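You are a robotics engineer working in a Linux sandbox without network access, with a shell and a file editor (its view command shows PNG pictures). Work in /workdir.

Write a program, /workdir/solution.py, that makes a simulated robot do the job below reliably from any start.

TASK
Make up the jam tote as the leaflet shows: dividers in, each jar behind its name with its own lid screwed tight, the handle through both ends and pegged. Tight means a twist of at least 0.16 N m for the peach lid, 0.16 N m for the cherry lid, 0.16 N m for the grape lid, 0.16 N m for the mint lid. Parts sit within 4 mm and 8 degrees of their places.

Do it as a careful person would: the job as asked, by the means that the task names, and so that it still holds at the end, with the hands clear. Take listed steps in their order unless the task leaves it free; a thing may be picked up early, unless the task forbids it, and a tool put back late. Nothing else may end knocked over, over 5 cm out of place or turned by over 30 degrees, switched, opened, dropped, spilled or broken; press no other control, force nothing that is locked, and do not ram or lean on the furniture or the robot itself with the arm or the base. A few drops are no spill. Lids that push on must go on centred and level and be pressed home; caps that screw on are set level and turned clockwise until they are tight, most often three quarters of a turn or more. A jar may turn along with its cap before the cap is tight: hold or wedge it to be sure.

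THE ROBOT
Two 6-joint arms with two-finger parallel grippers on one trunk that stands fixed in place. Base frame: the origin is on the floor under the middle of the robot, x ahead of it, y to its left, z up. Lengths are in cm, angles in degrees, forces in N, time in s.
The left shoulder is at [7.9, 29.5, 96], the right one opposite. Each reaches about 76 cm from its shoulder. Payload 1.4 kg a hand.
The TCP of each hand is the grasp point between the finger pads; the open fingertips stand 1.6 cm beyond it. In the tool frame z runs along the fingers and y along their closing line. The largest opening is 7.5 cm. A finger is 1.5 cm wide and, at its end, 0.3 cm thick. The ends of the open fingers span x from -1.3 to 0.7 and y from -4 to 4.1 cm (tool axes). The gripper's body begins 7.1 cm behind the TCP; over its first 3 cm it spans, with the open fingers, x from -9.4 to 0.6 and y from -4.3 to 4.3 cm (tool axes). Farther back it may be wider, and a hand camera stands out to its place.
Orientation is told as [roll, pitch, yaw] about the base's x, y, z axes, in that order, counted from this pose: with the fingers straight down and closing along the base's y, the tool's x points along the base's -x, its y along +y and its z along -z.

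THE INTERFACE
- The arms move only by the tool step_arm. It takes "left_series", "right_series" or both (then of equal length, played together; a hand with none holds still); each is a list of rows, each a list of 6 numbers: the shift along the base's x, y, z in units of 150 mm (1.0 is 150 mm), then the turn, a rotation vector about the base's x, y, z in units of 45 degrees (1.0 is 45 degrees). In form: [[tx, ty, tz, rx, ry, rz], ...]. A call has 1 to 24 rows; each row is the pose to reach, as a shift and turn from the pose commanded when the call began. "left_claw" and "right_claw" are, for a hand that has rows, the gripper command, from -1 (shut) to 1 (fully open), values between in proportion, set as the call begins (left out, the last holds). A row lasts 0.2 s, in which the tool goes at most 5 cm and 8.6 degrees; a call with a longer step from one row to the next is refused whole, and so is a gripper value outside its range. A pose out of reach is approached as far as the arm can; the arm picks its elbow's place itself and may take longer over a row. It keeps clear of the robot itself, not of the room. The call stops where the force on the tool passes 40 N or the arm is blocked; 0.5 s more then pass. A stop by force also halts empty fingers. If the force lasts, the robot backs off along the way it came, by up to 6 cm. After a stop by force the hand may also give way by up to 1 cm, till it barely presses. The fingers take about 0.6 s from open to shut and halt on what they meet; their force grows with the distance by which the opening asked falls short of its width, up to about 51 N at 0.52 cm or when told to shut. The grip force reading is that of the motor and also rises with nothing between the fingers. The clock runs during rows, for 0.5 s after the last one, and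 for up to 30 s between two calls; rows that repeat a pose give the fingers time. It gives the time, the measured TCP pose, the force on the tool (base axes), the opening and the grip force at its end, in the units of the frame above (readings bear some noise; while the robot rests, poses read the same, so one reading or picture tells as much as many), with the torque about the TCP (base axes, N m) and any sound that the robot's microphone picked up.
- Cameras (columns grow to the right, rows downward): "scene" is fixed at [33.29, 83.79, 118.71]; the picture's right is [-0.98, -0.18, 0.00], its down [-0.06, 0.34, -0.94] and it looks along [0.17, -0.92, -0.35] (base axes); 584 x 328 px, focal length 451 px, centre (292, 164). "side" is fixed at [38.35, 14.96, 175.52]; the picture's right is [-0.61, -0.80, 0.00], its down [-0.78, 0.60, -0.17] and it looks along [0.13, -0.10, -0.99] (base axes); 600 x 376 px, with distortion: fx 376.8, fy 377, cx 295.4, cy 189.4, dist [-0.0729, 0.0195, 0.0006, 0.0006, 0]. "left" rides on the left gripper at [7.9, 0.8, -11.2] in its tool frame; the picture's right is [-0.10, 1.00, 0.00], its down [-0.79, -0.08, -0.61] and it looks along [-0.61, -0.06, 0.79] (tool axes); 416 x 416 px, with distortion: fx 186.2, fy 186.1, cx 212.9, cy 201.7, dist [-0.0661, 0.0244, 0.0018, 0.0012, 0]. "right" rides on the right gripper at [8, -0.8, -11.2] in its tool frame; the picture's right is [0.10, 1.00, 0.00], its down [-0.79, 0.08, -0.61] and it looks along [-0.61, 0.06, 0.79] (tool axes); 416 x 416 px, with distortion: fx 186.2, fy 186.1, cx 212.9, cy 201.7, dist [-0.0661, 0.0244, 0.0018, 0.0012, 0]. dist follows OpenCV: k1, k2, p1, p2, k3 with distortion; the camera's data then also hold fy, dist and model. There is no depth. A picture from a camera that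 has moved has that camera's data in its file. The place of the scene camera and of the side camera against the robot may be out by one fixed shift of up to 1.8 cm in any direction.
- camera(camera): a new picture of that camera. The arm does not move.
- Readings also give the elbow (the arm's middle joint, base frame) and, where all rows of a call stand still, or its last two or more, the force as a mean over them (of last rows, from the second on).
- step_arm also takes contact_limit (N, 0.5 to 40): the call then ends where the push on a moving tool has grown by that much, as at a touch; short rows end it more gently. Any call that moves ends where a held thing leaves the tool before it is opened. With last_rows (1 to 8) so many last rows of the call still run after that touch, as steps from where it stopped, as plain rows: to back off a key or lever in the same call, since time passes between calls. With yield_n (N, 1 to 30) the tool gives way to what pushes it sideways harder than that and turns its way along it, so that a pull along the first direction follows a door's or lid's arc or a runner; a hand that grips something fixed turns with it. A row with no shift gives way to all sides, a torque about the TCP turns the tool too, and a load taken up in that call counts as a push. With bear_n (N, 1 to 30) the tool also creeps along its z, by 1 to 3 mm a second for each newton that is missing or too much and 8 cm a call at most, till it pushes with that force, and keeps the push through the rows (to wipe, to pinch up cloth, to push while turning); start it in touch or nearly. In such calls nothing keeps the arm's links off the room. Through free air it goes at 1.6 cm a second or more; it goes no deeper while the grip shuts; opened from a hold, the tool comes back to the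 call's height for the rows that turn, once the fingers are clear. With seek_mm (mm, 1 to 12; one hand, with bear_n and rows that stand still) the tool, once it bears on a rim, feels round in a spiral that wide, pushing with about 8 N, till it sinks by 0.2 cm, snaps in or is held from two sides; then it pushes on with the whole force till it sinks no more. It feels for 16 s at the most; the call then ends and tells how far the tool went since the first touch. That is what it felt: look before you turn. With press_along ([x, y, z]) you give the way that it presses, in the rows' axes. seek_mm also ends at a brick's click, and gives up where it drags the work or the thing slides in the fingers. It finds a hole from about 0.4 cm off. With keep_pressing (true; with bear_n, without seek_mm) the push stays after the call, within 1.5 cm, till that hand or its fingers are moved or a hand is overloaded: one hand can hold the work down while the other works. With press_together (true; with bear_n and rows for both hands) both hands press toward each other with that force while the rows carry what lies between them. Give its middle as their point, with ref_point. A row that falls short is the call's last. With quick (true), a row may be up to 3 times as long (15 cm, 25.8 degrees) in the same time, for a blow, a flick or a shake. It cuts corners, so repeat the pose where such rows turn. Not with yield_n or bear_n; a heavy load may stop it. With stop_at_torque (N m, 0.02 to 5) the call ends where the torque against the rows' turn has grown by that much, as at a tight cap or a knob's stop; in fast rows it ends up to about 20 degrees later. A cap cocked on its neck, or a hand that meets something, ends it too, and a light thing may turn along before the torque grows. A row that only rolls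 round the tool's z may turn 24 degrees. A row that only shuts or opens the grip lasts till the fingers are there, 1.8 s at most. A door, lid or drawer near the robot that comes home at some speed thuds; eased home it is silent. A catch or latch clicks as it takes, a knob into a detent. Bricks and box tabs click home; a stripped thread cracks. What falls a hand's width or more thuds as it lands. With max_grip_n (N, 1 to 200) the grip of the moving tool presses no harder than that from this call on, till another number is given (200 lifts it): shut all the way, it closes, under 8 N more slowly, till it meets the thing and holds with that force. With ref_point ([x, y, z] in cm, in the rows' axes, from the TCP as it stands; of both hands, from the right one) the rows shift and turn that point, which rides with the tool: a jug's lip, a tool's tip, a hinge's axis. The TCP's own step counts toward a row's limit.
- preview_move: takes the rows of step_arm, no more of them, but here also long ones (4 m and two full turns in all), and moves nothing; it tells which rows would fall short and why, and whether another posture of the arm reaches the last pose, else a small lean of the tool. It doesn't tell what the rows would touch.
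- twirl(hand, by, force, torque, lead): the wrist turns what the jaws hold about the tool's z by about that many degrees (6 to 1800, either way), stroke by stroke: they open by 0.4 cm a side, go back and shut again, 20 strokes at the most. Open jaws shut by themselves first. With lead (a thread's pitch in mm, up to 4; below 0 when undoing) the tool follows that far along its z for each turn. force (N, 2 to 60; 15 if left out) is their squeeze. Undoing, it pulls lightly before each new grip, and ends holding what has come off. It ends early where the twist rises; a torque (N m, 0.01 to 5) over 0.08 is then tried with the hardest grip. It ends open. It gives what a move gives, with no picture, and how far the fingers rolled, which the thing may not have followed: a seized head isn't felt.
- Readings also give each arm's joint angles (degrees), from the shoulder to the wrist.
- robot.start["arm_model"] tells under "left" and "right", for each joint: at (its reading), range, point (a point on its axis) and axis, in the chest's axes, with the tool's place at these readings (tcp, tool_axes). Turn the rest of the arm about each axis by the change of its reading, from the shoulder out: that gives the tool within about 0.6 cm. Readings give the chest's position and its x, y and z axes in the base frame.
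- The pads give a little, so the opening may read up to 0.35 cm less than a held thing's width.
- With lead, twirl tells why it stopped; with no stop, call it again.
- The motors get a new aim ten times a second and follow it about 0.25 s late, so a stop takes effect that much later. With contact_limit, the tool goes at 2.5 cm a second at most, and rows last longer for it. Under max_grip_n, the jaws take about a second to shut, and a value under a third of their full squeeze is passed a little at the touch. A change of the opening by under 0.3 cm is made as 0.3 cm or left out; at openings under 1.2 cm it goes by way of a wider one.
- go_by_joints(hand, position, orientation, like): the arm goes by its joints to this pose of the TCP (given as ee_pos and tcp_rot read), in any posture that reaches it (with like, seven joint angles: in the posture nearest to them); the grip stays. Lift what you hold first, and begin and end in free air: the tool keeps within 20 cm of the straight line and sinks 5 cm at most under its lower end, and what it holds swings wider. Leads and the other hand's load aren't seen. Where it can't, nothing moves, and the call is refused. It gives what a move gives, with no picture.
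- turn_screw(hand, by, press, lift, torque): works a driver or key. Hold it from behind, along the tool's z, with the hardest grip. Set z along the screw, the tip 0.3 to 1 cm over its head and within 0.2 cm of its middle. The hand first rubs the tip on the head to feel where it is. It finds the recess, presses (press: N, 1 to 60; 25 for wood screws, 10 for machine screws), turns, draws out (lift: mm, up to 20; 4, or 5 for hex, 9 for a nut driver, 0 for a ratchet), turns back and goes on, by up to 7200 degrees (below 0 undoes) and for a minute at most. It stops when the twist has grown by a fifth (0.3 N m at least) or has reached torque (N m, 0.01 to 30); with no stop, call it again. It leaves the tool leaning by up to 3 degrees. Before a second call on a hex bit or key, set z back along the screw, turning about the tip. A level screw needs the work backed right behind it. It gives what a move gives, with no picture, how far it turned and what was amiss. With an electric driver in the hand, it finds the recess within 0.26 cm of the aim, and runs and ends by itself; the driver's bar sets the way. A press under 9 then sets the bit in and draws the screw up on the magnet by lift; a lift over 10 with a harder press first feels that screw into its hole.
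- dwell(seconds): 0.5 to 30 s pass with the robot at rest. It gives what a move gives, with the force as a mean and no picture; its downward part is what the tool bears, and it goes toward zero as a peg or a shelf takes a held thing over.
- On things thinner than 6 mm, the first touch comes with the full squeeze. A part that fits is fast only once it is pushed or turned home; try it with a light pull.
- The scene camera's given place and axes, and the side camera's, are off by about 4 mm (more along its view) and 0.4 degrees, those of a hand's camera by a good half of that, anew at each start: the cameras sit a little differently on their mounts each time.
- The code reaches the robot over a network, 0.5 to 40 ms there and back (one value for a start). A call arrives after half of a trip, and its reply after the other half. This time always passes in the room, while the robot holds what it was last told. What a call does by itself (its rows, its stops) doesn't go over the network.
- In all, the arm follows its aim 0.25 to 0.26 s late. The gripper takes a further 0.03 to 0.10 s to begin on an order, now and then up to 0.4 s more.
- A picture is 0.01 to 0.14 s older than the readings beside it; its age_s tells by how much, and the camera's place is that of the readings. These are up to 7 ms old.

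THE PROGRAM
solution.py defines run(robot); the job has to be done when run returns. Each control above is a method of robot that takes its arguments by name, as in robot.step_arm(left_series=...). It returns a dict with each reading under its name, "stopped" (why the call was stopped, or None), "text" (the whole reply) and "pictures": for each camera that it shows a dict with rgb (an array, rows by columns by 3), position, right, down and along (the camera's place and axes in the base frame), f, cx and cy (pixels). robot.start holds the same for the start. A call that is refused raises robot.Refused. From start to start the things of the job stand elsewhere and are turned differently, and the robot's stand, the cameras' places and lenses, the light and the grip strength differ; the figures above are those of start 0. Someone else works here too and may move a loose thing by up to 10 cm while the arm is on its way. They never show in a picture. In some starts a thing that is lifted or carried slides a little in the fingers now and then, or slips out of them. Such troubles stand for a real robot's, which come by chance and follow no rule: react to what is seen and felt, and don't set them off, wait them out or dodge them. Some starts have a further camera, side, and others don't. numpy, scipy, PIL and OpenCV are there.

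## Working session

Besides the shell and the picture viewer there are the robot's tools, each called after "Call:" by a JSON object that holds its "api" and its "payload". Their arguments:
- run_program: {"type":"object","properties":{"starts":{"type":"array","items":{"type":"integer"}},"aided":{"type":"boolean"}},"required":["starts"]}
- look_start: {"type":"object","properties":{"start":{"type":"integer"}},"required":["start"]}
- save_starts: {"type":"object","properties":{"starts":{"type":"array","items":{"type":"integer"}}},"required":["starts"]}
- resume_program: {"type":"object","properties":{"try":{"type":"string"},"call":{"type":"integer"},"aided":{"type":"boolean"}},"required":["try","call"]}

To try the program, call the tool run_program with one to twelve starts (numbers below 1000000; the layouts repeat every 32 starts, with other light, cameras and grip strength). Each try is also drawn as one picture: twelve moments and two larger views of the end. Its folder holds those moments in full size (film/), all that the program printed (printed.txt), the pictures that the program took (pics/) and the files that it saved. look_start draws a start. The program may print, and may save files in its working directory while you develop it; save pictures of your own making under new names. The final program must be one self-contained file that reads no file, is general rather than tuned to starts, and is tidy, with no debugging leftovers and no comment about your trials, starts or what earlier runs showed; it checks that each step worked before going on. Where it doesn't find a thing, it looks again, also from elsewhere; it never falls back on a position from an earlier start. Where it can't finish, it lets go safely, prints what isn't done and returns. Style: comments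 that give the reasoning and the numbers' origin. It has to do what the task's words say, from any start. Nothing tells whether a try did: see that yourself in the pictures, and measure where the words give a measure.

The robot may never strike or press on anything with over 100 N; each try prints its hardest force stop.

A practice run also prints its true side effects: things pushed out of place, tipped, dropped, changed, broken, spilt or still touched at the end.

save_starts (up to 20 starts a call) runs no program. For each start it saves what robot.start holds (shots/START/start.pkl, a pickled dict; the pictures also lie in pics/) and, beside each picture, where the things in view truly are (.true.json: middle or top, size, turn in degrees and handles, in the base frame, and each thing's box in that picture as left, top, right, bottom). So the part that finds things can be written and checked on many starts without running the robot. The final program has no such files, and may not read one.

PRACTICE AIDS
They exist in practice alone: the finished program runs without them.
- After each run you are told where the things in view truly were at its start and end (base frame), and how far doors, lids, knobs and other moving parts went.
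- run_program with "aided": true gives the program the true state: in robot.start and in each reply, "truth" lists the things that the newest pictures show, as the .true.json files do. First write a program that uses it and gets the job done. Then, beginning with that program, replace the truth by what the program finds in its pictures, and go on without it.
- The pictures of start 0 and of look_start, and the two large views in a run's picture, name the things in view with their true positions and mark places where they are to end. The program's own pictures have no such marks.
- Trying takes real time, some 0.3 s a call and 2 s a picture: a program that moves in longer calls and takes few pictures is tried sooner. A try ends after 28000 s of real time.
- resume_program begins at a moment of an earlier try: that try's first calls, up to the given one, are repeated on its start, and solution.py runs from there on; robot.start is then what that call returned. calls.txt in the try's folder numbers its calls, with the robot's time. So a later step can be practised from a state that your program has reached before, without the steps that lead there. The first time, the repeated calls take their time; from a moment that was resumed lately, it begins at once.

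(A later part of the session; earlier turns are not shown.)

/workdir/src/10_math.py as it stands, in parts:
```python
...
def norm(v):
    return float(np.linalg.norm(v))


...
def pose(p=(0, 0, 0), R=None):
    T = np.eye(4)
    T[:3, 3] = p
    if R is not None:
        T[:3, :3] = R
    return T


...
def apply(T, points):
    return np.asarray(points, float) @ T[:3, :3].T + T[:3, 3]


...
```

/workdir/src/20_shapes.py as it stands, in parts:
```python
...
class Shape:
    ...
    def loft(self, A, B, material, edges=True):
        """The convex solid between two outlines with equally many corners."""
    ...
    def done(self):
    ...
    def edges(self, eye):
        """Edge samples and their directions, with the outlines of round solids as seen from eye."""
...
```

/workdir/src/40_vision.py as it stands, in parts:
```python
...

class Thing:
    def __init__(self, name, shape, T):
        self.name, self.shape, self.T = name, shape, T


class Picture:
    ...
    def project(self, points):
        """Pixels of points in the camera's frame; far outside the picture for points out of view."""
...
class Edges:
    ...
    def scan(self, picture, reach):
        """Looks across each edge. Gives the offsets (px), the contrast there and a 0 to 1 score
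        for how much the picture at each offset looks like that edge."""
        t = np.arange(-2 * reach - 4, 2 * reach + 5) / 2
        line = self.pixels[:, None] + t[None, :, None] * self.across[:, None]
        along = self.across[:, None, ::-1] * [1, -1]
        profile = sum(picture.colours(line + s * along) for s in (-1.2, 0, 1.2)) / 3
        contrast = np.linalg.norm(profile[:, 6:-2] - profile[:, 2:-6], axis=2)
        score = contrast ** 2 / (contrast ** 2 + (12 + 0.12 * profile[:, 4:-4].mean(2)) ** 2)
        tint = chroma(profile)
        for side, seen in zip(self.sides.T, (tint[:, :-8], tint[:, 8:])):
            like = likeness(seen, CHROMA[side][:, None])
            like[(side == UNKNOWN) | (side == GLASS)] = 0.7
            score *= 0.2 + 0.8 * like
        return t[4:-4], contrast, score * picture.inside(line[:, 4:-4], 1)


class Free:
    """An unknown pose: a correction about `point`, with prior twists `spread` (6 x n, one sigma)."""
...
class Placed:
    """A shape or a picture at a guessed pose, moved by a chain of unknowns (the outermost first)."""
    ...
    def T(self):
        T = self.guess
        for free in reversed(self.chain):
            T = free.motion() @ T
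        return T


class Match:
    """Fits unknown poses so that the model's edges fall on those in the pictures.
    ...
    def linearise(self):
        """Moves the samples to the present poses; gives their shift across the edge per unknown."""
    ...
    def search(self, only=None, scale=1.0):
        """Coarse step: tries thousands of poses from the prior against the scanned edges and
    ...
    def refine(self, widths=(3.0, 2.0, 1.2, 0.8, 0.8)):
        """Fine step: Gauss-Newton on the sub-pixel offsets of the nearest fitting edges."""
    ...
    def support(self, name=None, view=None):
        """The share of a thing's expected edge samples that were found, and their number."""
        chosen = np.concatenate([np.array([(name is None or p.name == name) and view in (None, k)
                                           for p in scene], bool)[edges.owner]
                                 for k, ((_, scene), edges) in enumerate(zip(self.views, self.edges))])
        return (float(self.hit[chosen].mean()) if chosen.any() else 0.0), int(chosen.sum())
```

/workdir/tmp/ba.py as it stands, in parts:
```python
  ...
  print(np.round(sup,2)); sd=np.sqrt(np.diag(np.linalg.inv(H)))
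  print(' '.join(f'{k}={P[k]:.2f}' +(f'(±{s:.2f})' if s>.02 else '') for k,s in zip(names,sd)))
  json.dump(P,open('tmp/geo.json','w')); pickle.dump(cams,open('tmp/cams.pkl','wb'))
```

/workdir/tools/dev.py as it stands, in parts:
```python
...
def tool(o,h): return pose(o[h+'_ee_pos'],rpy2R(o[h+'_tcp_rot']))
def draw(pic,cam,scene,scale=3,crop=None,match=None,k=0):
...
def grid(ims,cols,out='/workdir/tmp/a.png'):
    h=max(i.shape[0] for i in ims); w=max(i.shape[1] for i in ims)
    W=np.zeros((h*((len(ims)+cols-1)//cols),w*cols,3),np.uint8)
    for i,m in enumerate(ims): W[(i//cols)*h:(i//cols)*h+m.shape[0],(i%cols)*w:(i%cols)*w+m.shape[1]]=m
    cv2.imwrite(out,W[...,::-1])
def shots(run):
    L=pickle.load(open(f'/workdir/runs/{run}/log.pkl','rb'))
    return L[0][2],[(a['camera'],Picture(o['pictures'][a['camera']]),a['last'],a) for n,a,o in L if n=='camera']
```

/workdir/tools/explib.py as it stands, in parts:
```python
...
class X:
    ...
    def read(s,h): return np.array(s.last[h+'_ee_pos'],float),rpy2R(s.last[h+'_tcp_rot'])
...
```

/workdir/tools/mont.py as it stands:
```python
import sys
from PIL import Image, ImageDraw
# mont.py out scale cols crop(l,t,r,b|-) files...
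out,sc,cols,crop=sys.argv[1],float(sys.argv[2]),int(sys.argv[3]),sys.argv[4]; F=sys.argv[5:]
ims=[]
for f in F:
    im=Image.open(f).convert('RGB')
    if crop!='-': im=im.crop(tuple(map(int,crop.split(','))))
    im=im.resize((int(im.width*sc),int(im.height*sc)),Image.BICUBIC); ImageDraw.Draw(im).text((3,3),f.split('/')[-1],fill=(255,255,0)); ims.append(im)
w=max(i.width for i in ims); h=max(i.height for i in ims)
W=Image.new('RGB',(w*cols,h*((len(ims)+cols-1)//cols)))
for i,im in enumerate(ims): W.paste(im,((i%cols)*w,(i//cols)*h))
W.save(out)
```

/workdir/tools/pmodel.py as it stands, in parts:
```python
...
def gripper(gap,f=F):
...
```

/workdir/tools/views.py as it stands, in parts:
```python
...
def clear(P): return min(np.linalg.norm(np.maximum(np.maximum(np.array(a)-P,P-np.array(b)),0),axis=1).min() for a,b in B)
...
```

View /workdir/tmp/a.png

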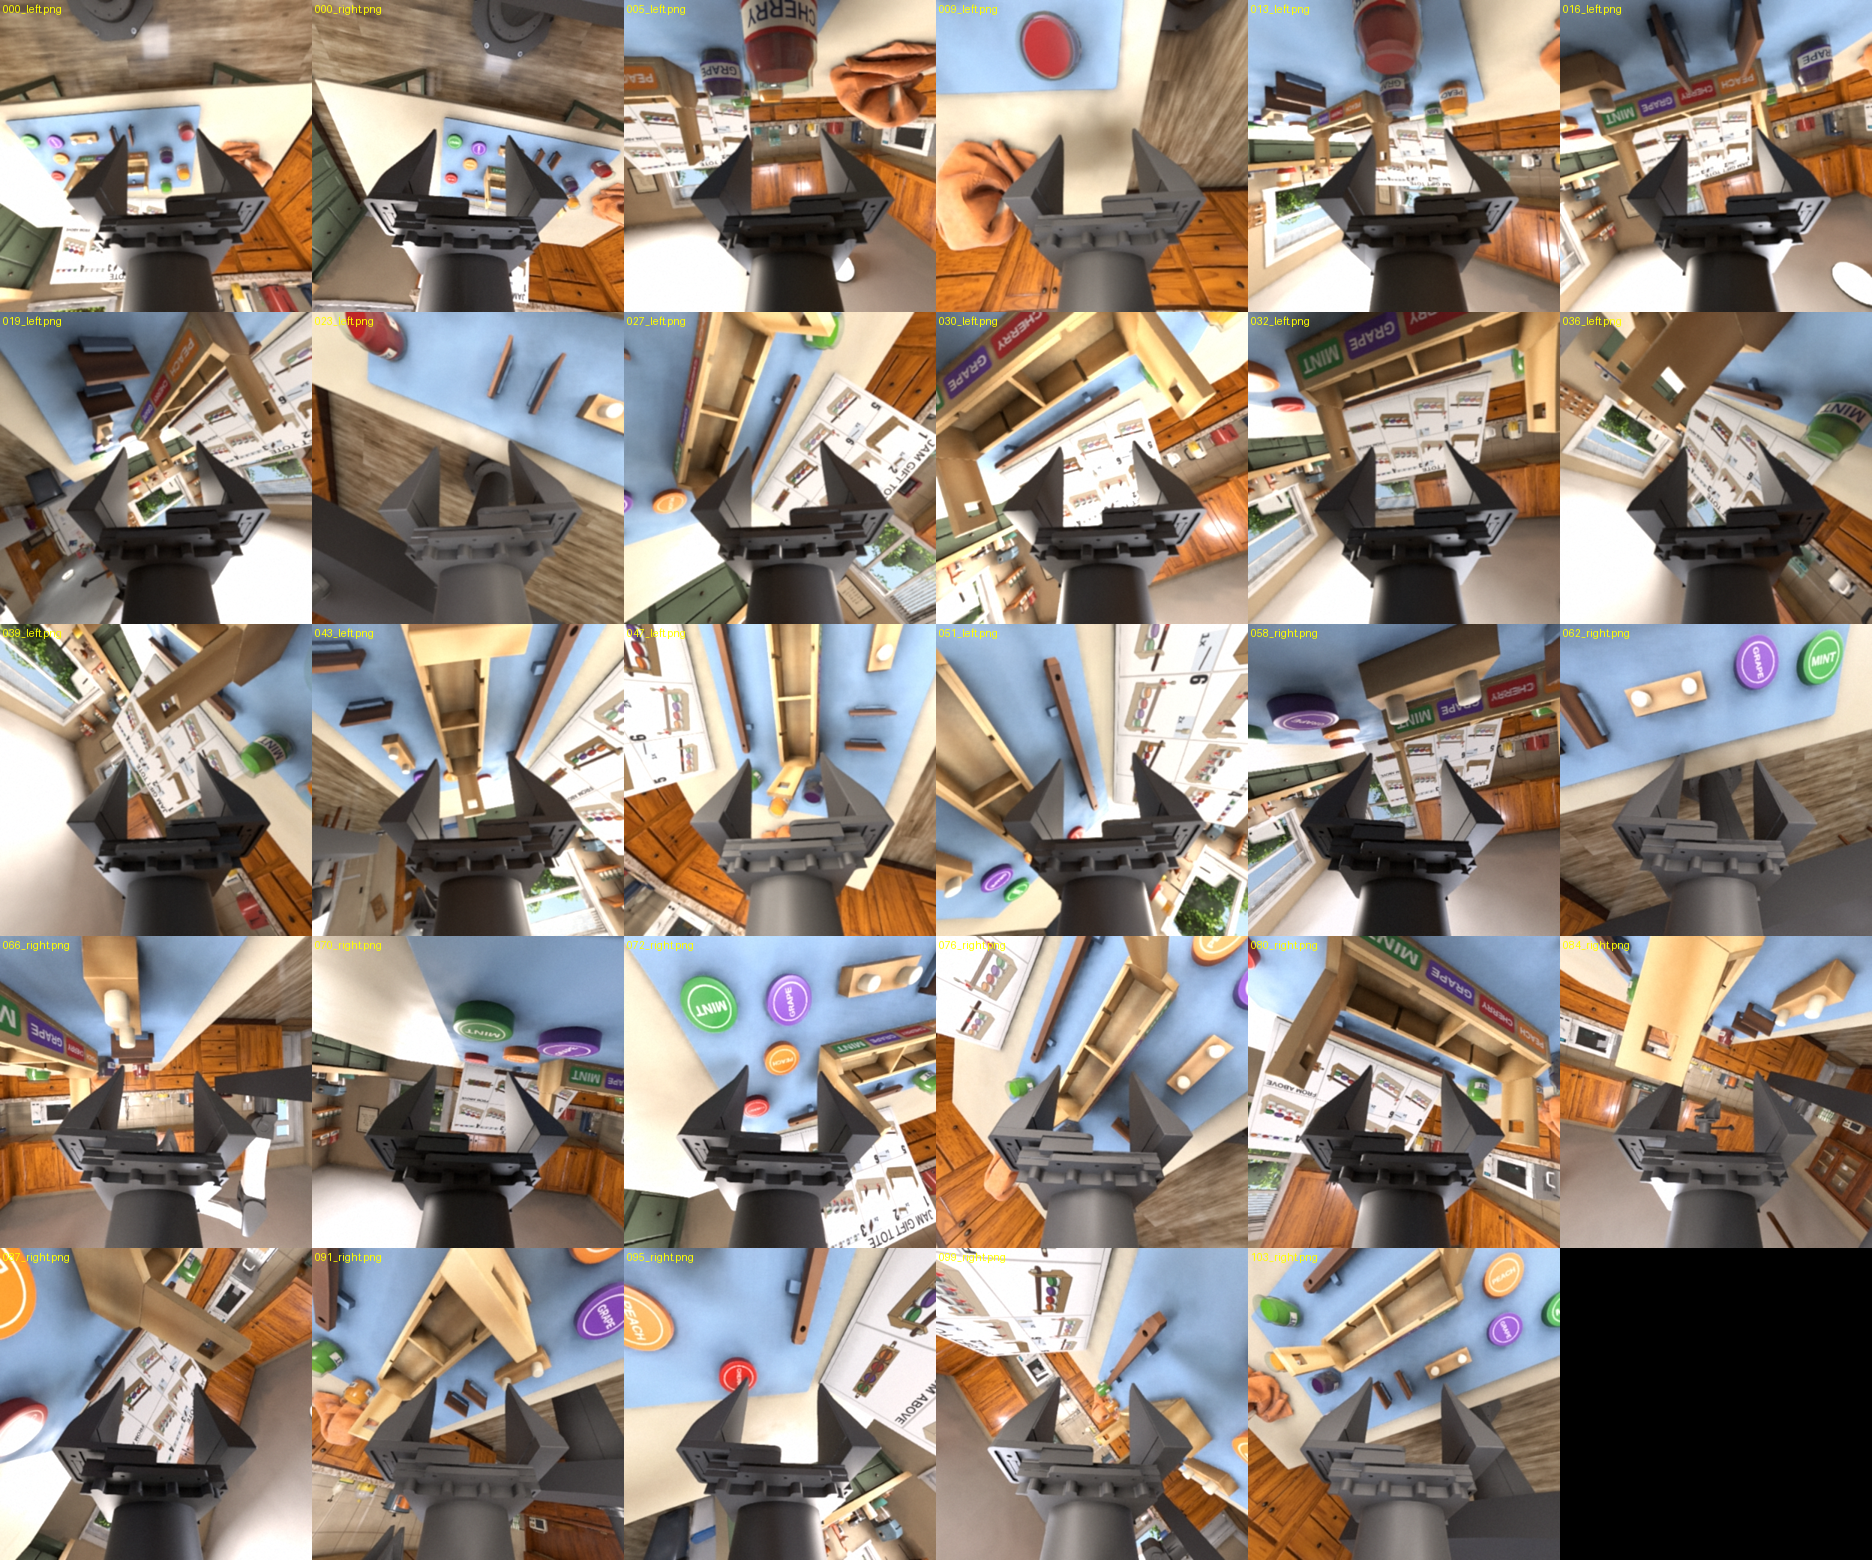

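```bash
cd /workdir; P=runs/007_start0/pics; python3 tools/mont.py tmp/a.png 1.15 4 - $P/096_left.png $P/099_left.png $P/103_left.png $P/106_left.png $P/112_left.png $P/115_left.png $P/119_left.png $P/122_left.png $P/128_left.png $P/131_left.png $P/134_left.png $P/137_left.png $P/144_left.png $P/147_left.png $P/150_left.png $P/153_left.png; python3 - <<'E'
import pickle
s=pickle.load(open('/workdir/shots/0/start.pkl','rb'))
for k,v in s['arm_model']['left'].items(): print(k,v)
E
```

```text
at [15.09, 11.91, 0.0, 90.76, 77.05, 89.32, 14.67]
range [[-148.0, 173.0], [-88.0, 118.0], [0.0, 0.0], [2.0, 175.0], [-88.0, 88.0], [2.0, 178.0], [-118.0, 118.0]]
point [[6.0, 30.0, -4.09], [7.93, 29.48, 0.0], [7.93, 29.48, 0.0], [13.19, 28.06, 25.83], [37.54, 21.49, 26.31], [41.39, 20.46, 18.93], [37.58, 21.44, 15.38]]
axis [[0.0, 0.0, -1.0], [0.2603, 0.9655, 0.0], [0.0, 0.0, 0.0], [0.2603, 0.9655, 0.0], [0.2603, 0.9655, 0.0], [0.9655, -0.2603, 0.005], [-0.0017, 0.0127, 0.9999]]
slides [False, False, False, False, False, False, False]
tcp [33.2, 21.31, 2.28]
tool_axes [[-1.0, 0.0072, -0.0018], [0.0073, 0.9999, -0.0127], [0.0017, -0.0127, -0.9999]]
```

View /workdir/tmp/a.png

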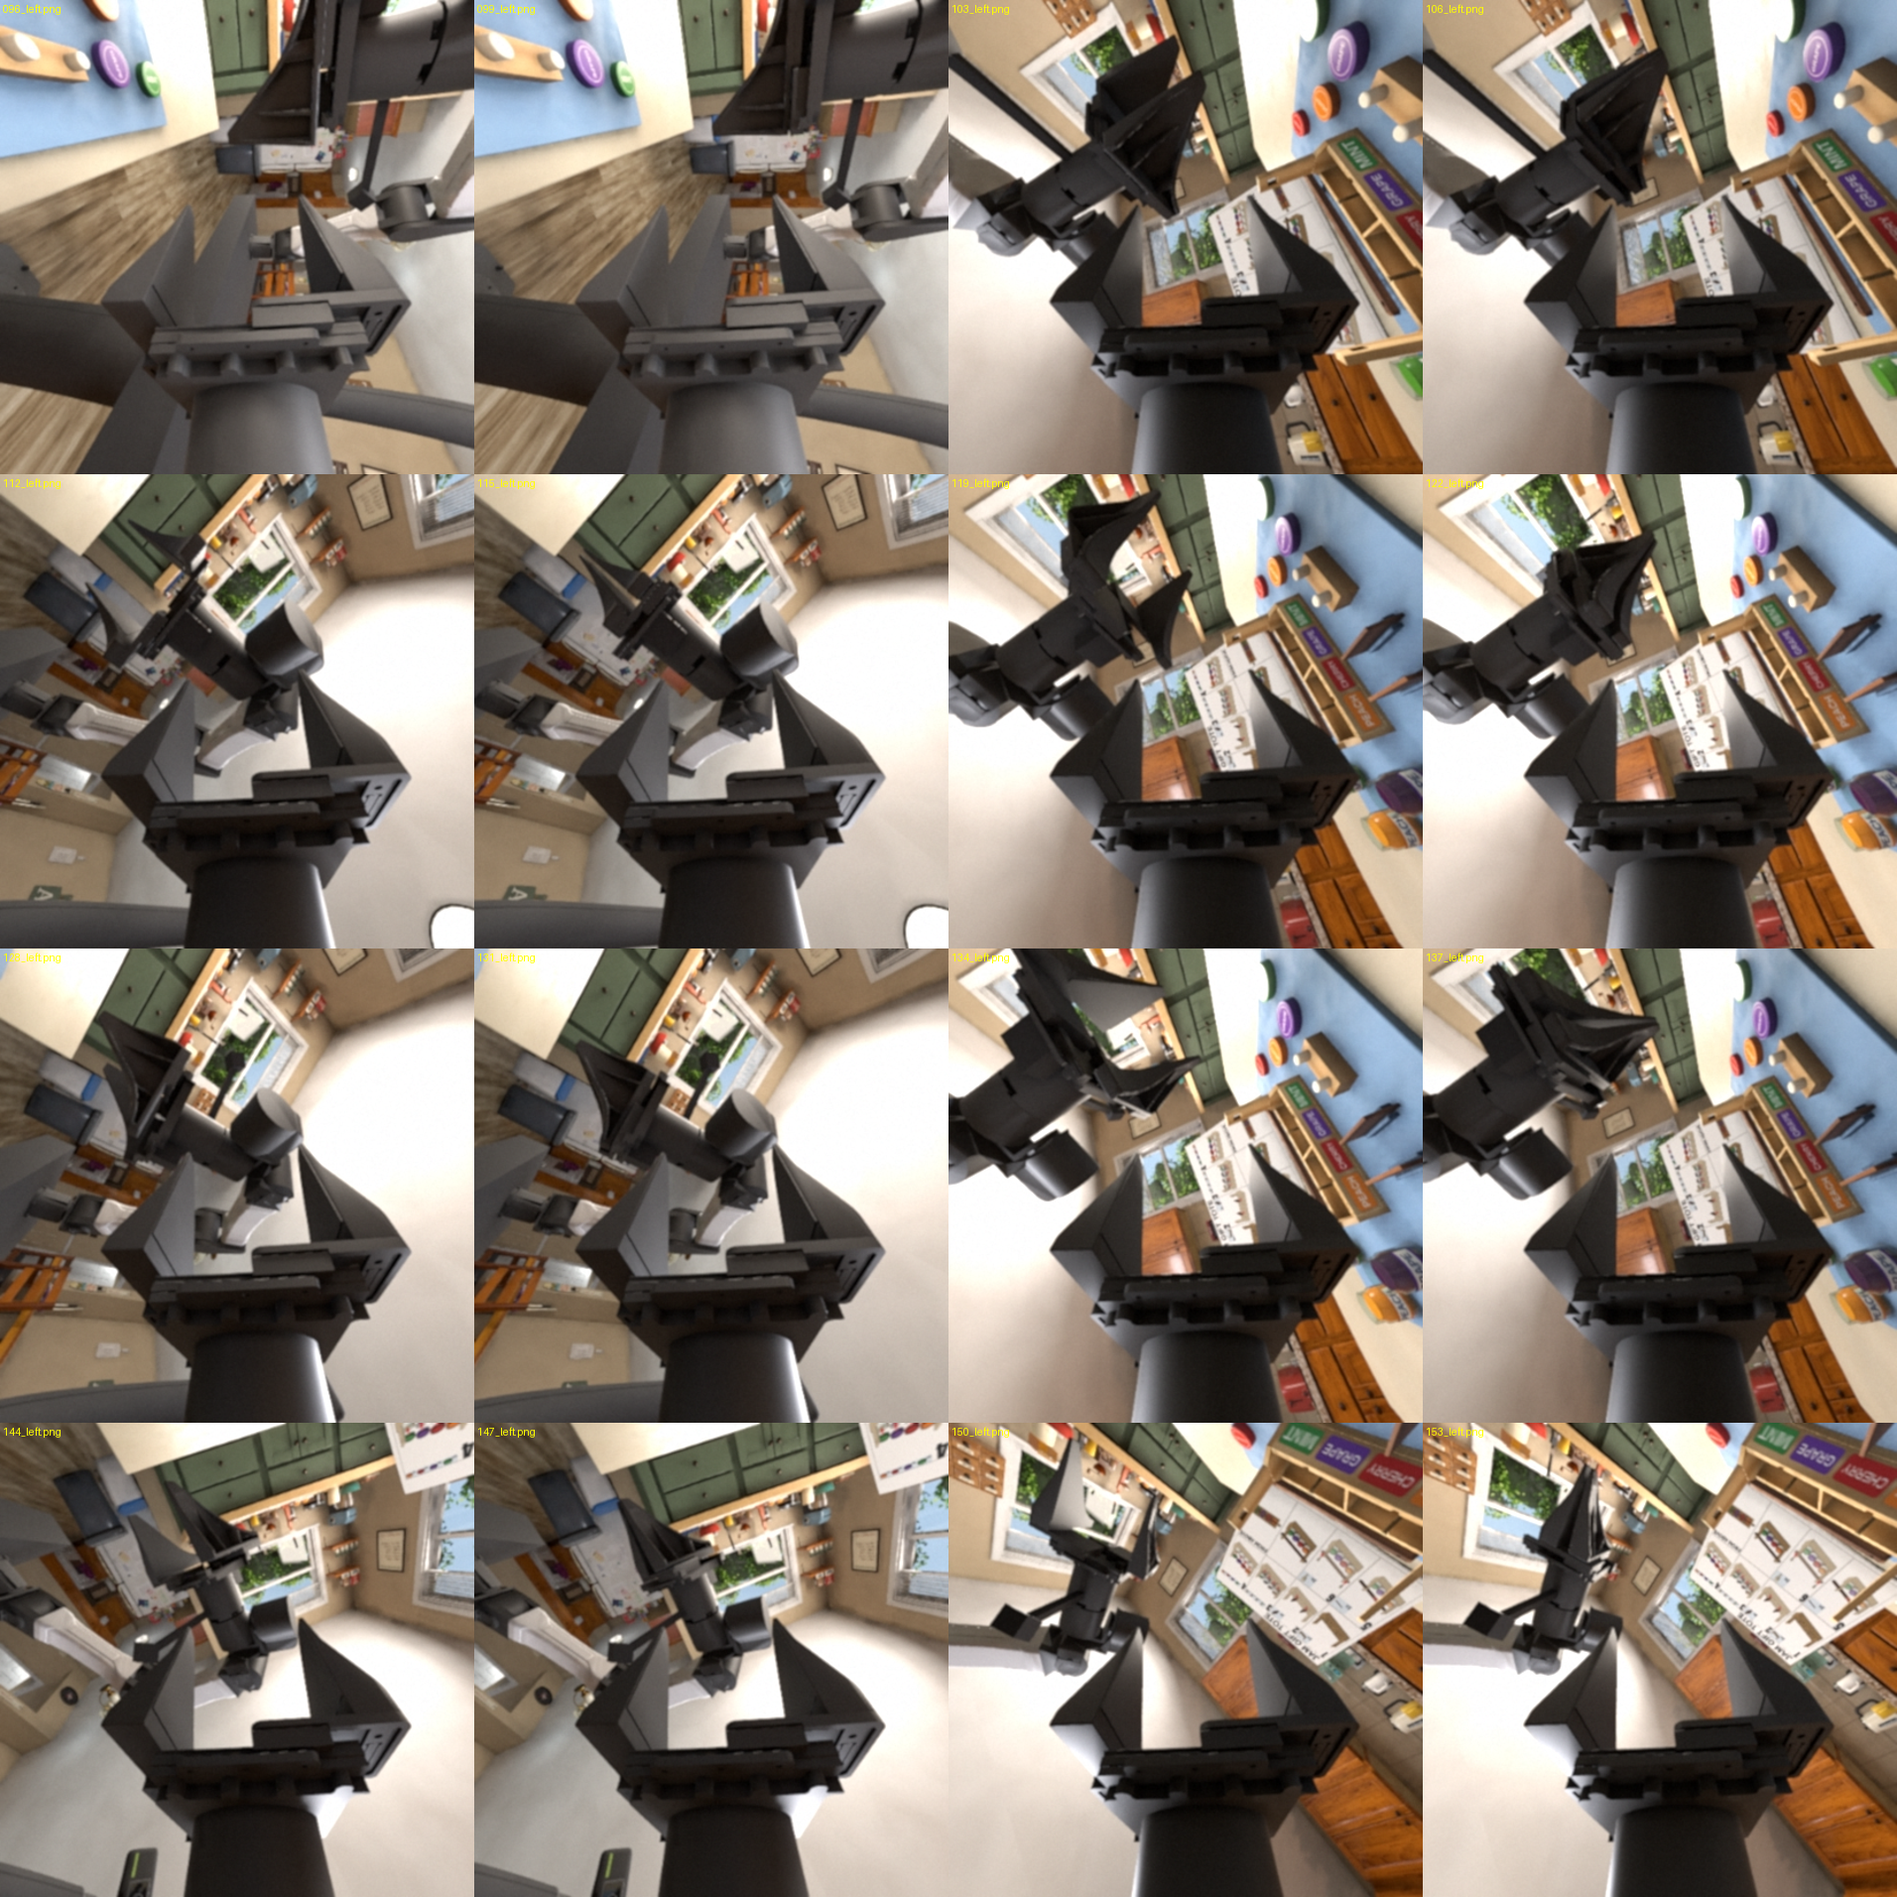

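```bash
cd /workdir; cat > tmp/z.py <<'E'
import cv2,numpy as np
P='runs/007_start0/pics/'
def g(f,c,s):
    im=cv2.imread(P+f)[c[1]:c[3],c[0]:c[2]].astype(float)
    im=(255*(im/255)**0.55).astype(np.uint8)
    return cv2.resize(im,None,fx=s,fy=s,interpolation=cv2.INTER_CUBIC)
a=g('096_left.png',(180,0,380,150),4); b=g('160_left.png',(80,150,380,330),3); c=g('166_left.png',(80,150,380,330),3); d=g('173_left.png',(80,150,380,330),3)
W=np.zeros((1200,1800,3),np.uint8)
for i,m in enumerate((a,b,c,d)): W[(i//2)*600:(i//2)*600+m.shape[0],(i%2)*900:(i%2)*900+m.shape[1]]=m
cv2.imwrite('tmp/a.png',W)
E
python3 tmp/z.py
```

```text
(no output)
```

View /workdir/tmp/a.png

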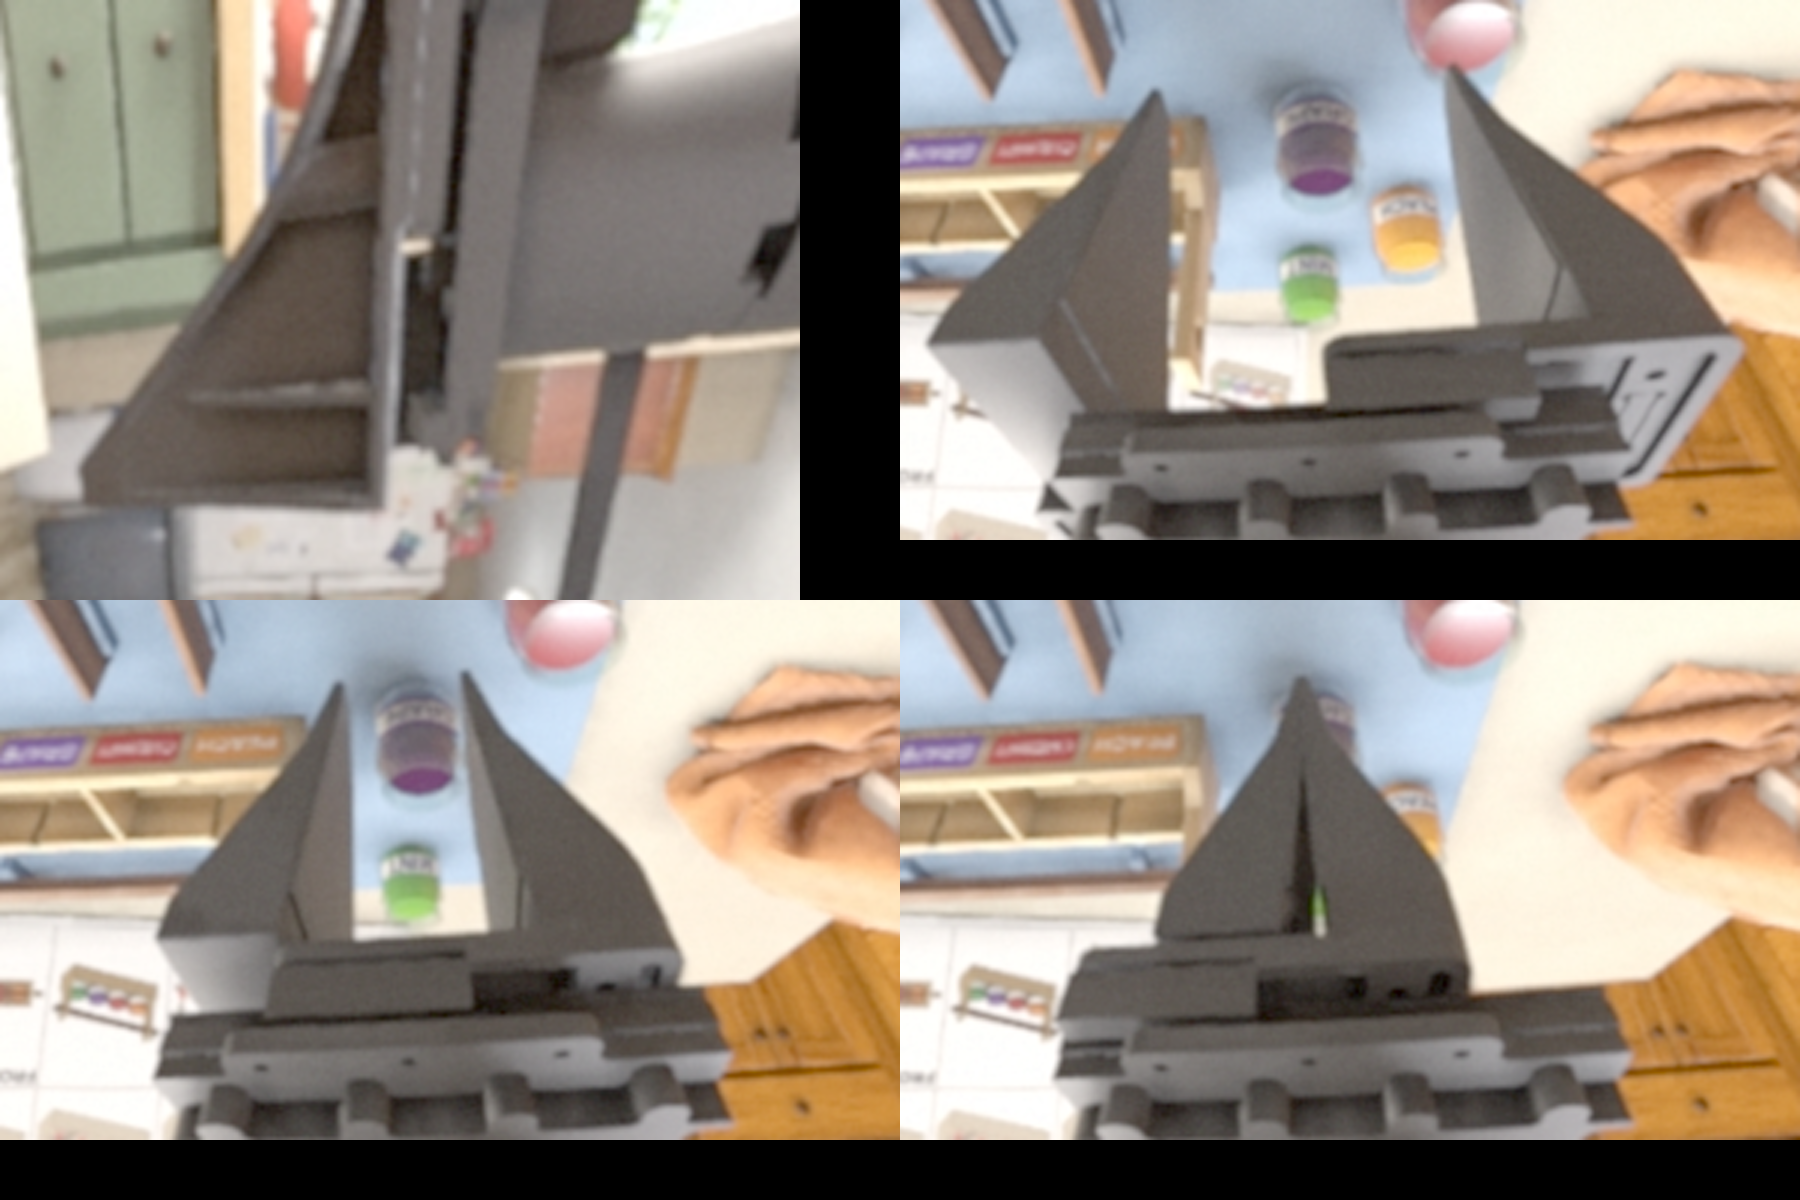

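```bash
cd /workdir; cat > tools/fitp.py <<'E'
# generic bundle adjustment of shape parameters. problems: list of functions P -> views (persistent Frees inside)
def fitp(P,sd,problems,widths,gain=1.3,search=(),prior=None,verbose=True):
    names=list(sd); P0=dict(prior or P)
    for it,w in enumerate(widths):
        H=np.diag([1/sd[k]**2 for k in names]); g=np.array([(P0[k]-P[k])/sd[k]**2 for k in names]); sup=[]; M=[]
        Ps=[{**P,k:P[k]+1e-5} for k in names]
        for pr in problems:
            views=pr(P); m=Match(views)
            if it in search: m.search(); m.search(scale=.3)
            m.refine((2*w,1.5*w,w,w)); M.append(m); J=m.linearise(); sup.append(m.support()[0])
            if len(J)<3: continue
            G=np.zeros((len(J),len(names))); n=np.cumsum([0]+[len(e.owner) for e in m.edges])
            V1=[pr(p) for p in Ps]
            for v,((cam,sc),e) in enumerate(zip(views,m.edges)):
                for o in np.unique(e.owner):
                    k=np.flatnonzero(e.owner==o); loc=inv(cam.T)@sc[o].T; eye=inv(loc)[:3,3]; p0=sc[o].what.edges(eye)[0]
                    if e.index[k].max()>=len(p0): continue
                    u0=cam.what.project(apply(loc,p0[e.index[k]]))
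                    for c in range(len(names)):
                        s1=V1[c][v][1][o]
                        if s1.what is sc[o].what and (s1.guess==sc[o].guess).all(): continue
                        p1=s1.what.edges(eye)[0]
                        if len(p1)==len(p0): G[n[v]+k,c]=((cam.what.project(apply(inv(cam.T)@s1.T,p1[e.index[k]]))-u0)*e.across[k]).sum(1)/1e-5
            G[np.abs(G)>200]=0
            W=m.weight; A=(J.T*W)@J+np.eye(J.shape[1]); Bm=(J.T*W)@G
            H+=(G.T*W)@G-Bm.T@np.linalg.solve(A,Bm); g+=G.T@(W*m.offset)-Bm.T@np.linalg.solve(A,J.T@(W*m.offset)-m.z)
        d=np.linalg.solve(H,g)
        for k,v in zip(names,d): P[k]+=gain*v
        if verbose: print(it,w,np.mean(sup).round(3),np.abs(d).max().round(3),flush=True)
    s=np.sqrt(np.diag(np.linalg.inv(H)))
    print(np.round(sup,2)); print(' '.join(f'{k}={P[k]:.2f}'+(f'(±{e:.2f})' if e>.02 else '') for k,e in zip(names,s)))
    return M
def memo(fn,keys):
    C={}
    def f(P,*a):
        k=tuple(P[x] for x in keys)+a
        if k not in C:
            if len(C)>600: C.clear()
            C[k]=fn(P,*a)
        return C[k]
    return f
E
python3 - <<'E'
import re
s=open('/workdir/src/40_vision.py').read()
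s=s.replace('''        contrast = np.linalg.norm(profile[:, 6:-2] - profile[:, 2:-6], axis=2)
        score = contrast ** 2 / (contrast ** 2 + (12 + 0.12 * profile[:, 4:-4].mean(2)) ** 2)
''','''        contrast = np.linalg.norm(profile[:, 6:-2] - profile[:, 2:-6], axis=2)
        score = contrast ** 2 / (contrast ** 2 + (12 + 0.12 * profile[:, 4:-4].mean(2)) ** 2)
        light = profile ** GAMMA
        contrast = np.linalg.norm(light[:, 6:-2] - light[:, 2:-6], axis=2)
''')
s=s.replace("class Thing:","GAMMA = 1.0\n\n\nclass Thing:")
open('/workdir/src/40_vision.py','w').write(s)
E
cat > tmp/g1.py <<'E'
exec(open('/workdir/tmp/t1.py').read().split("if __name__")[0]); exec(open('tools/fitp.py').read())
S=[s for s in S if s[0] in('left','right')]; cams=pickle.load(open('tmp/cams.pkl','rb')); P.update(json.load(open('tmp/geo.json')))
P.update(restY0=-12.5,restY1=4.5,restW=.5)
GAMMA=float(sys.argv[1])
TH=memo(things,list(P))
def prob(i):
    h,pic,o,a=S[i]; Tt=cams[i]@inv(pic.told)@tool(o,h); f=Free(Tt[:3,3],np.diag([.7]*3+[2*DEG]*3)); G=gripper(o[h+'_finger_gap'])
    return lambda P:[(Placed(pic,cams[i],[f]),[Placed(s,T,name=n,measure=n!='jar') for n,s,T in TH(P)]+[Placed(G,Tt,[f],measure=False)])]
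sd={k:.3 for k in 'L W H end wall wallH post holeW hole0 hole1 bX bY barW barH barL dvT dvL dvH lidR lidH pegR peg1 blkW blkL blkH restY0 restY1 restW slotW mid'.split()}
fitp(P,sd,[prob(i) for i in range(len(S))],[1.2,.8,.8,.8],verbose=False)
E
export OMP_NUM_THREADS=1; (time python3 tmp/g1.py 1.0) > tmp/o1 2>&1 & (python3 tmp/g1.py 2.2) > tmp/o2 2>&1; wait; cat tmp/o1 tmp/o2
```

```text
[0.77 0.8  0.72 0.78 0.76 0.85 0.76 0.79 0.84 0.81 0.84 0.84 0.85 0.87 0.8  0.88 0.8  0.84 0.85 0.88 0.86 0.85 0.79 0.78 0.91 0.85 0.88]
L=11.17 W=3.27 H=12.58 end=0.76 wall=0.84 wallH=3.78 post=1.78 holeW=0.79 hole0=10.00 hole1=11.38 bX=16.92 bY=26.42 barW=0.69 barH=0.55 barL=13.68 dvT=0.19 dvL=2.74 dvH=3.15 lidR=2.26 lidH=1.15 pegR=0.65 peg1=3.21 blkW=1.20 blkL=3.58 blkH=1.95 restY0=-12.51 restY1=4.50 restW=0.49 slotW=0.25 mid=0.21

real	0m13.517s
user	0m13.028s
sys	0m0.345s
[0.77 0.74 0.72 0.75 0.77 0.85 0.73 0.79 0.82 0.78 0.87 0.83 0.84 0.85 0.8  0.86 0.77 0.82 0.85 0.86 0.83 0.84 0.79 0.77 0.9  0.84 0.88]
L=11.18 W=3.25 H=12.58 end=0.77 wall=0.81 wallH=3.80 post=1.78 holeW=0.80 hole0=10.00 hole1=11.40 bX=16.92 bY=26.42 barW=0.69 barH=0.60 barL=13.71 dvT=0.18 dvL=2.78 dvH=3.20 lidR=2.26 lidH=1.19 pegR=0.64 peg1=3.22 blkW=1.20 blkL=3.58 blkH=1.97 restY0=-12.50(±0.02) restY1=4.50 restW=0.48 slotW=0.28 mid=0.19
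```

```bash
cd /workdir; sed -i 's/^GAMMA = 1.0/GAMMA = 2.2  # pictures are blurred in linear light, so edges are located there/' src/40_vision.py
cat > tmp/f1.py <<'E'
exec(open('/workdir/tools/dev.py').read()); exec(open('tools/fitp.py').read())
F=dict(z0=1.6,z5=-5.7,fx0=.55,fx5=.65,i0=0,i1=0,i2=.03,i3=.12,i4=.22,i5=.33,o0=.15,o1=.45,o2=.95,o3=1.7,o4=2.3,o5=2.5,b0=-.4,b1=-1.3,b2=-2.4,b3=-3.9,b4=-5.6,b5=-8.5)
if os.path.exists('tmp/fing.json'): F.update(json.load(open('tmp/fing.json')))
def finger(f,k):
    s=Shape(); Z=[f['z0'],.2,-1.2,-2.8,-4.3,f['z5']]; R=[]
    for j,z in enumerate(Z):
        fx=f['fx0']+(f['fx5']-f['fx0'])*(1.6-z)/7.3; i,o,b=f[f'i{j}'],f[f'o{j}'],f[f'b{j}']
        R.append([(b,k*i,z),(fx,k*i,z),(fx,k*o,z),(b,k*o,z)])
    for a,b in zip(R,R[1:]): s.loft(a,b,'grey')
    return s.done()
FI=memo(finger,list(F))
BODY=Shape().box((-9.4,.8),pm(6.5),(-9,-5.85),'grey').box((-7.4,-1.4),pm(3),(-20,-9),'grey').done()
def hand(f,T,gap,chain,own=True): return [Placed(FI(f,k),T@pose((0,k*gap/2,0)),chain,name='f') for k in(-1,1)]+[Placed(BODY,T,chain,measure=False)]
probs=[]
def own(items):
    fr=Free((8,0,-11.2),np.diag([.2]*3+[.25*DEG]*3))
    return lambda f:[(Placed(pic,inv(T)@pic.told,[fr]),hand(f,np.eye(4),gap,[])) for pic,T,gap in items]
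st,S=shots('007_start0')
L=[(pic,tool(o,'left'),o['left_finger_gap']) for h,pic,o,a in S if h=='left']
probs.append(own(L[-7:]))
for s in range(1,32,2):
    o=pickle.load(open(f'shots/{s}/start.pkl','rb'))
    for h in('left','right'): probs.append(own([(Picture(o['pictures'][h]),tool(o,h),o[h+'_finger_gap'])]))
O=[(pic,o) for h,pic,o,a in S if h=='left'][-23:-7]
def other(items):
    T=tool(items[0][1],'right'); fr=Free(T[:3,3],np.diag([1.]*3+[3*DEG]*3))
    return lambda f:[(Placed(pic,pic.told),hand(f,tool(o,'right'),o['right_finger_gap'],[fr])+[Placed(p.what,p.guess,measure=False) for p in hand(f,tool(o,'left'),7.5,[])]) for pic,o in items]
oth=[other(O[i:i+2]) for i in range(0,16,2)]
if __name__=='__main__':
  sd={k:.4 for k in F}; sd['i0']=sd['i1']=.03
  M=fitp(F,sd,probs+oth,json.loads(sys.argv[1]),search=(0,2,4))
  json.dump(F,open('tmp/fing.json','w'))
  print(np.array([m.free[0].spread@m.free[0].z*[1,1,1,57,57,57] for m in M[:len(probs)]]).round(2)[[0]], np.array([m.free[0].spread@m.free[0].z*[1,1,1,57,57,57] for m in M[1:len(probs)]]).std(0))
  ims=[draw(M[0].views[k][0].what,None,None,2,(80,140,380,300),M[0],k) for k in(0,3,6)]
  for m in M[-8:]:
    m.linearise(); c=m.edges[0].pixels.mean(0).astype(int); l,t=max(0,c[0]-100),max(0,c[1]-60)
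    ims.append(draw(m.views[0][0].what,None,None,3,(l,t,l+200,t+120),m,0))
  grid(ims,3)
E
export OMP_NUM_THREADS=1; time python3 tmp/f1.py '[2,2,1.5,1.5,1.2,1,.8,.8]'
```

```text
Traceback (most recent call last):
  File "/workdir/tmp/f1.py", line 31, in <module>
    M=fitp(F,sd,probs+oth,json.loads(sys.argv[1]),search=(0,2,4))
                          ~~~~~~~~~~^^^^^^^^^^^^^
json.decoder.JSONDecodeError: Expecting value: line 1 column 20 (char 19)

real	0m0.465s
user	0m0.308s
sys	0m0.132s
```

View /workdir/tmp/a.png

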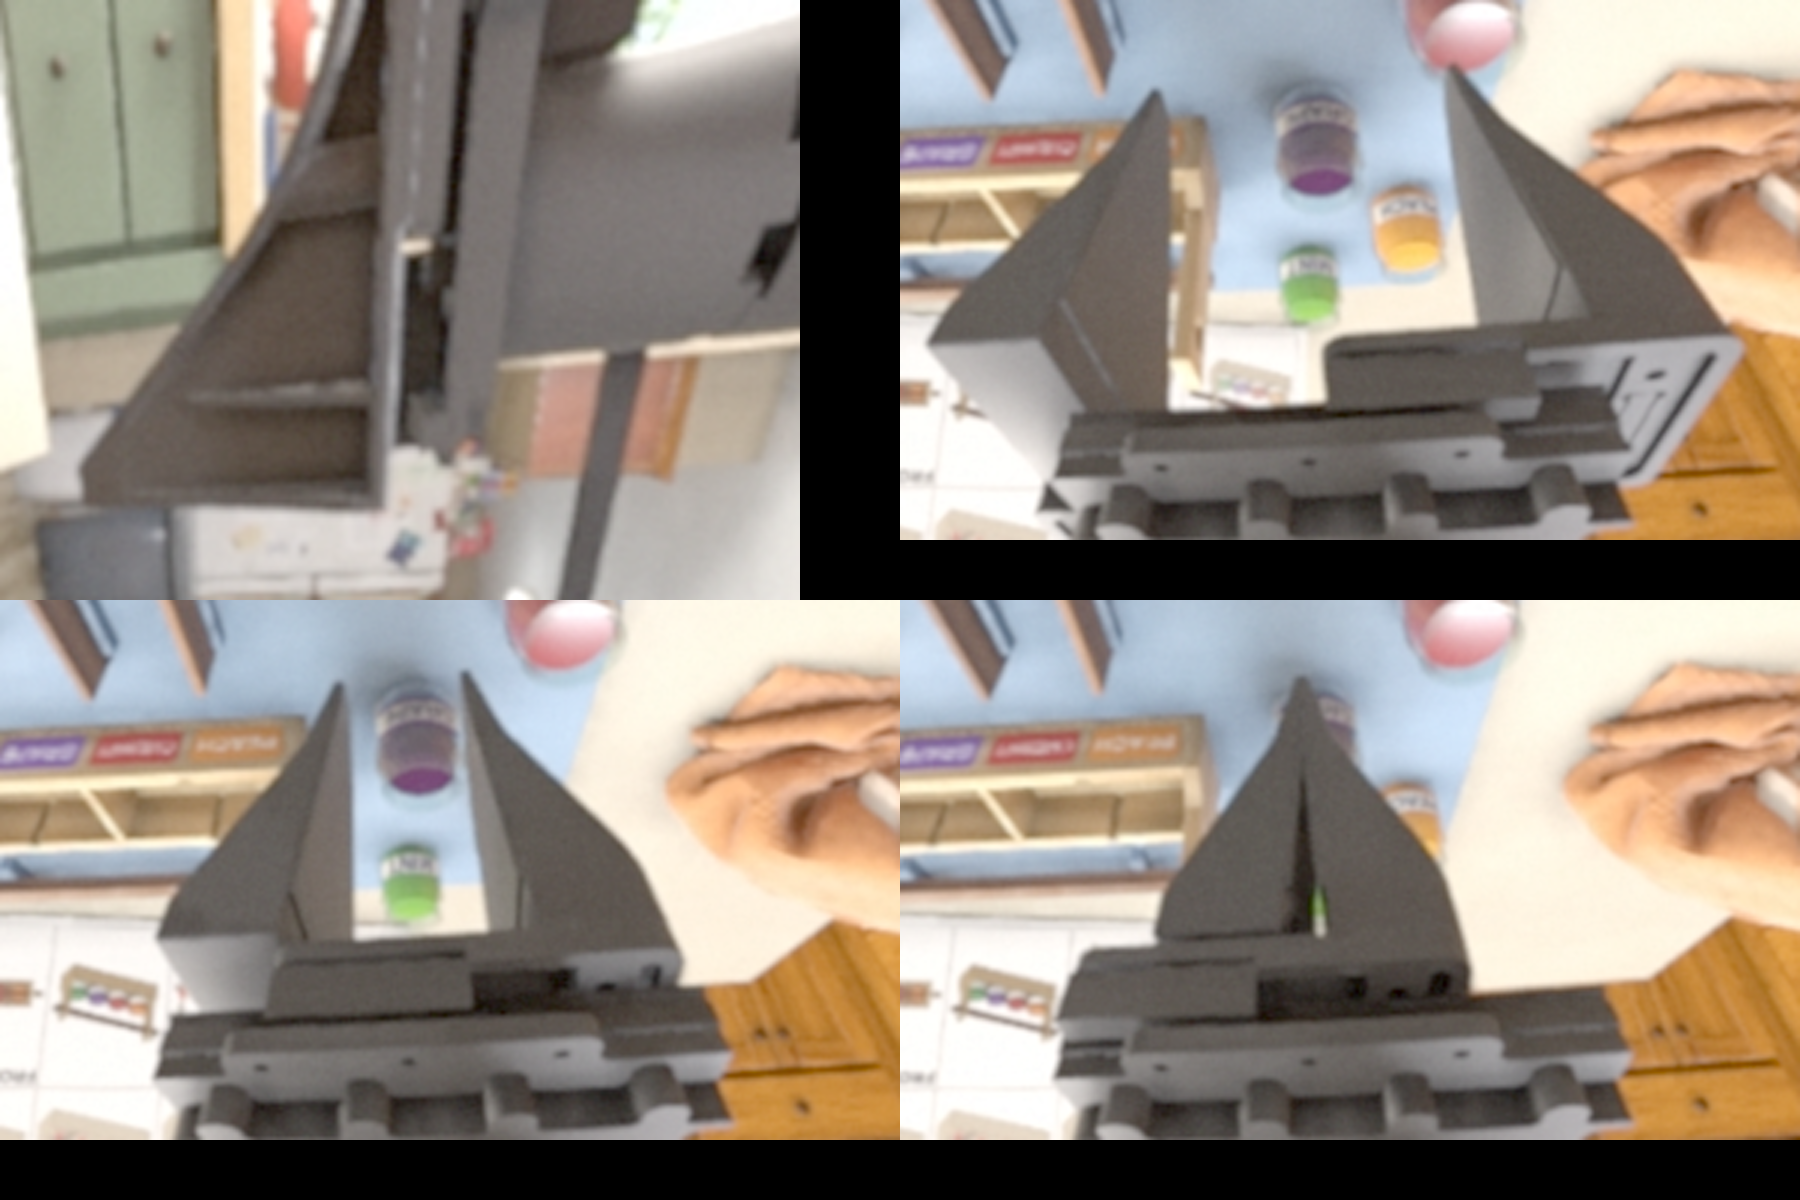

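```bash
cd /workdir; sed -i 's/json.loads(sys.argv\[1\])/eval(sys.argv[1])/' tmp/f1.py; export OMP_NUM_THREADS=1; time python3 tmp/f1.py '[2,2,1.5,1.5,1.2,1,.8,.8]'
```

```text
0 2 0.399 0.442
1 2 0.582 0.265
2 1.5 0.667 0.857
3 1.5 0.592 0.145
4 1.2 0.597 0.058
5 1 0.599 0.021
6 0.8 0.596 0.043
7 0.8 0.596 0.012
[0.55 0.57 0.78 0.74 0.79 0.42 0.76 0.47 0.76 0.54 0.8  0.6  0.8  0.53 0.75 0.37 0.55 0.44 0.71 0.43 0.77 0.55 0.79 0.64 0.63 0.57 0.78 0.58 0.79 0.29 0.42 0.56 0.7  0.54 0.43 0.59 0.33 0.48 0.42
 0.57 0.64]
z0=1.45(±0.03) z5=-5.51(±0.03) fx0=0.62(±0.04) fx5=0.67(±0.04) i0=0.01 i1=-0.00 i2=0.08 i3=0.17 i4=0.26 i5=0.33 o0=0.31 o1=0.53 o2=0.76 o3=1.41 o4=2.03 o5=2.51 b0=-0.48(±0.05) b1=-1.62(±0.05) b2=-2.87(±0.05) b3=-4.29(±0.05) b4=-6.01(±0.09) b5=-8.67(±0.15)
[[-0.07 -0.3  -0.24 -0.21 -0.02 -0.14]] [0.2  0.16 0.21 0.1  0.05 0.08]
real	0m15.359s
user	0m15.101s
sys	0m0.256s
```

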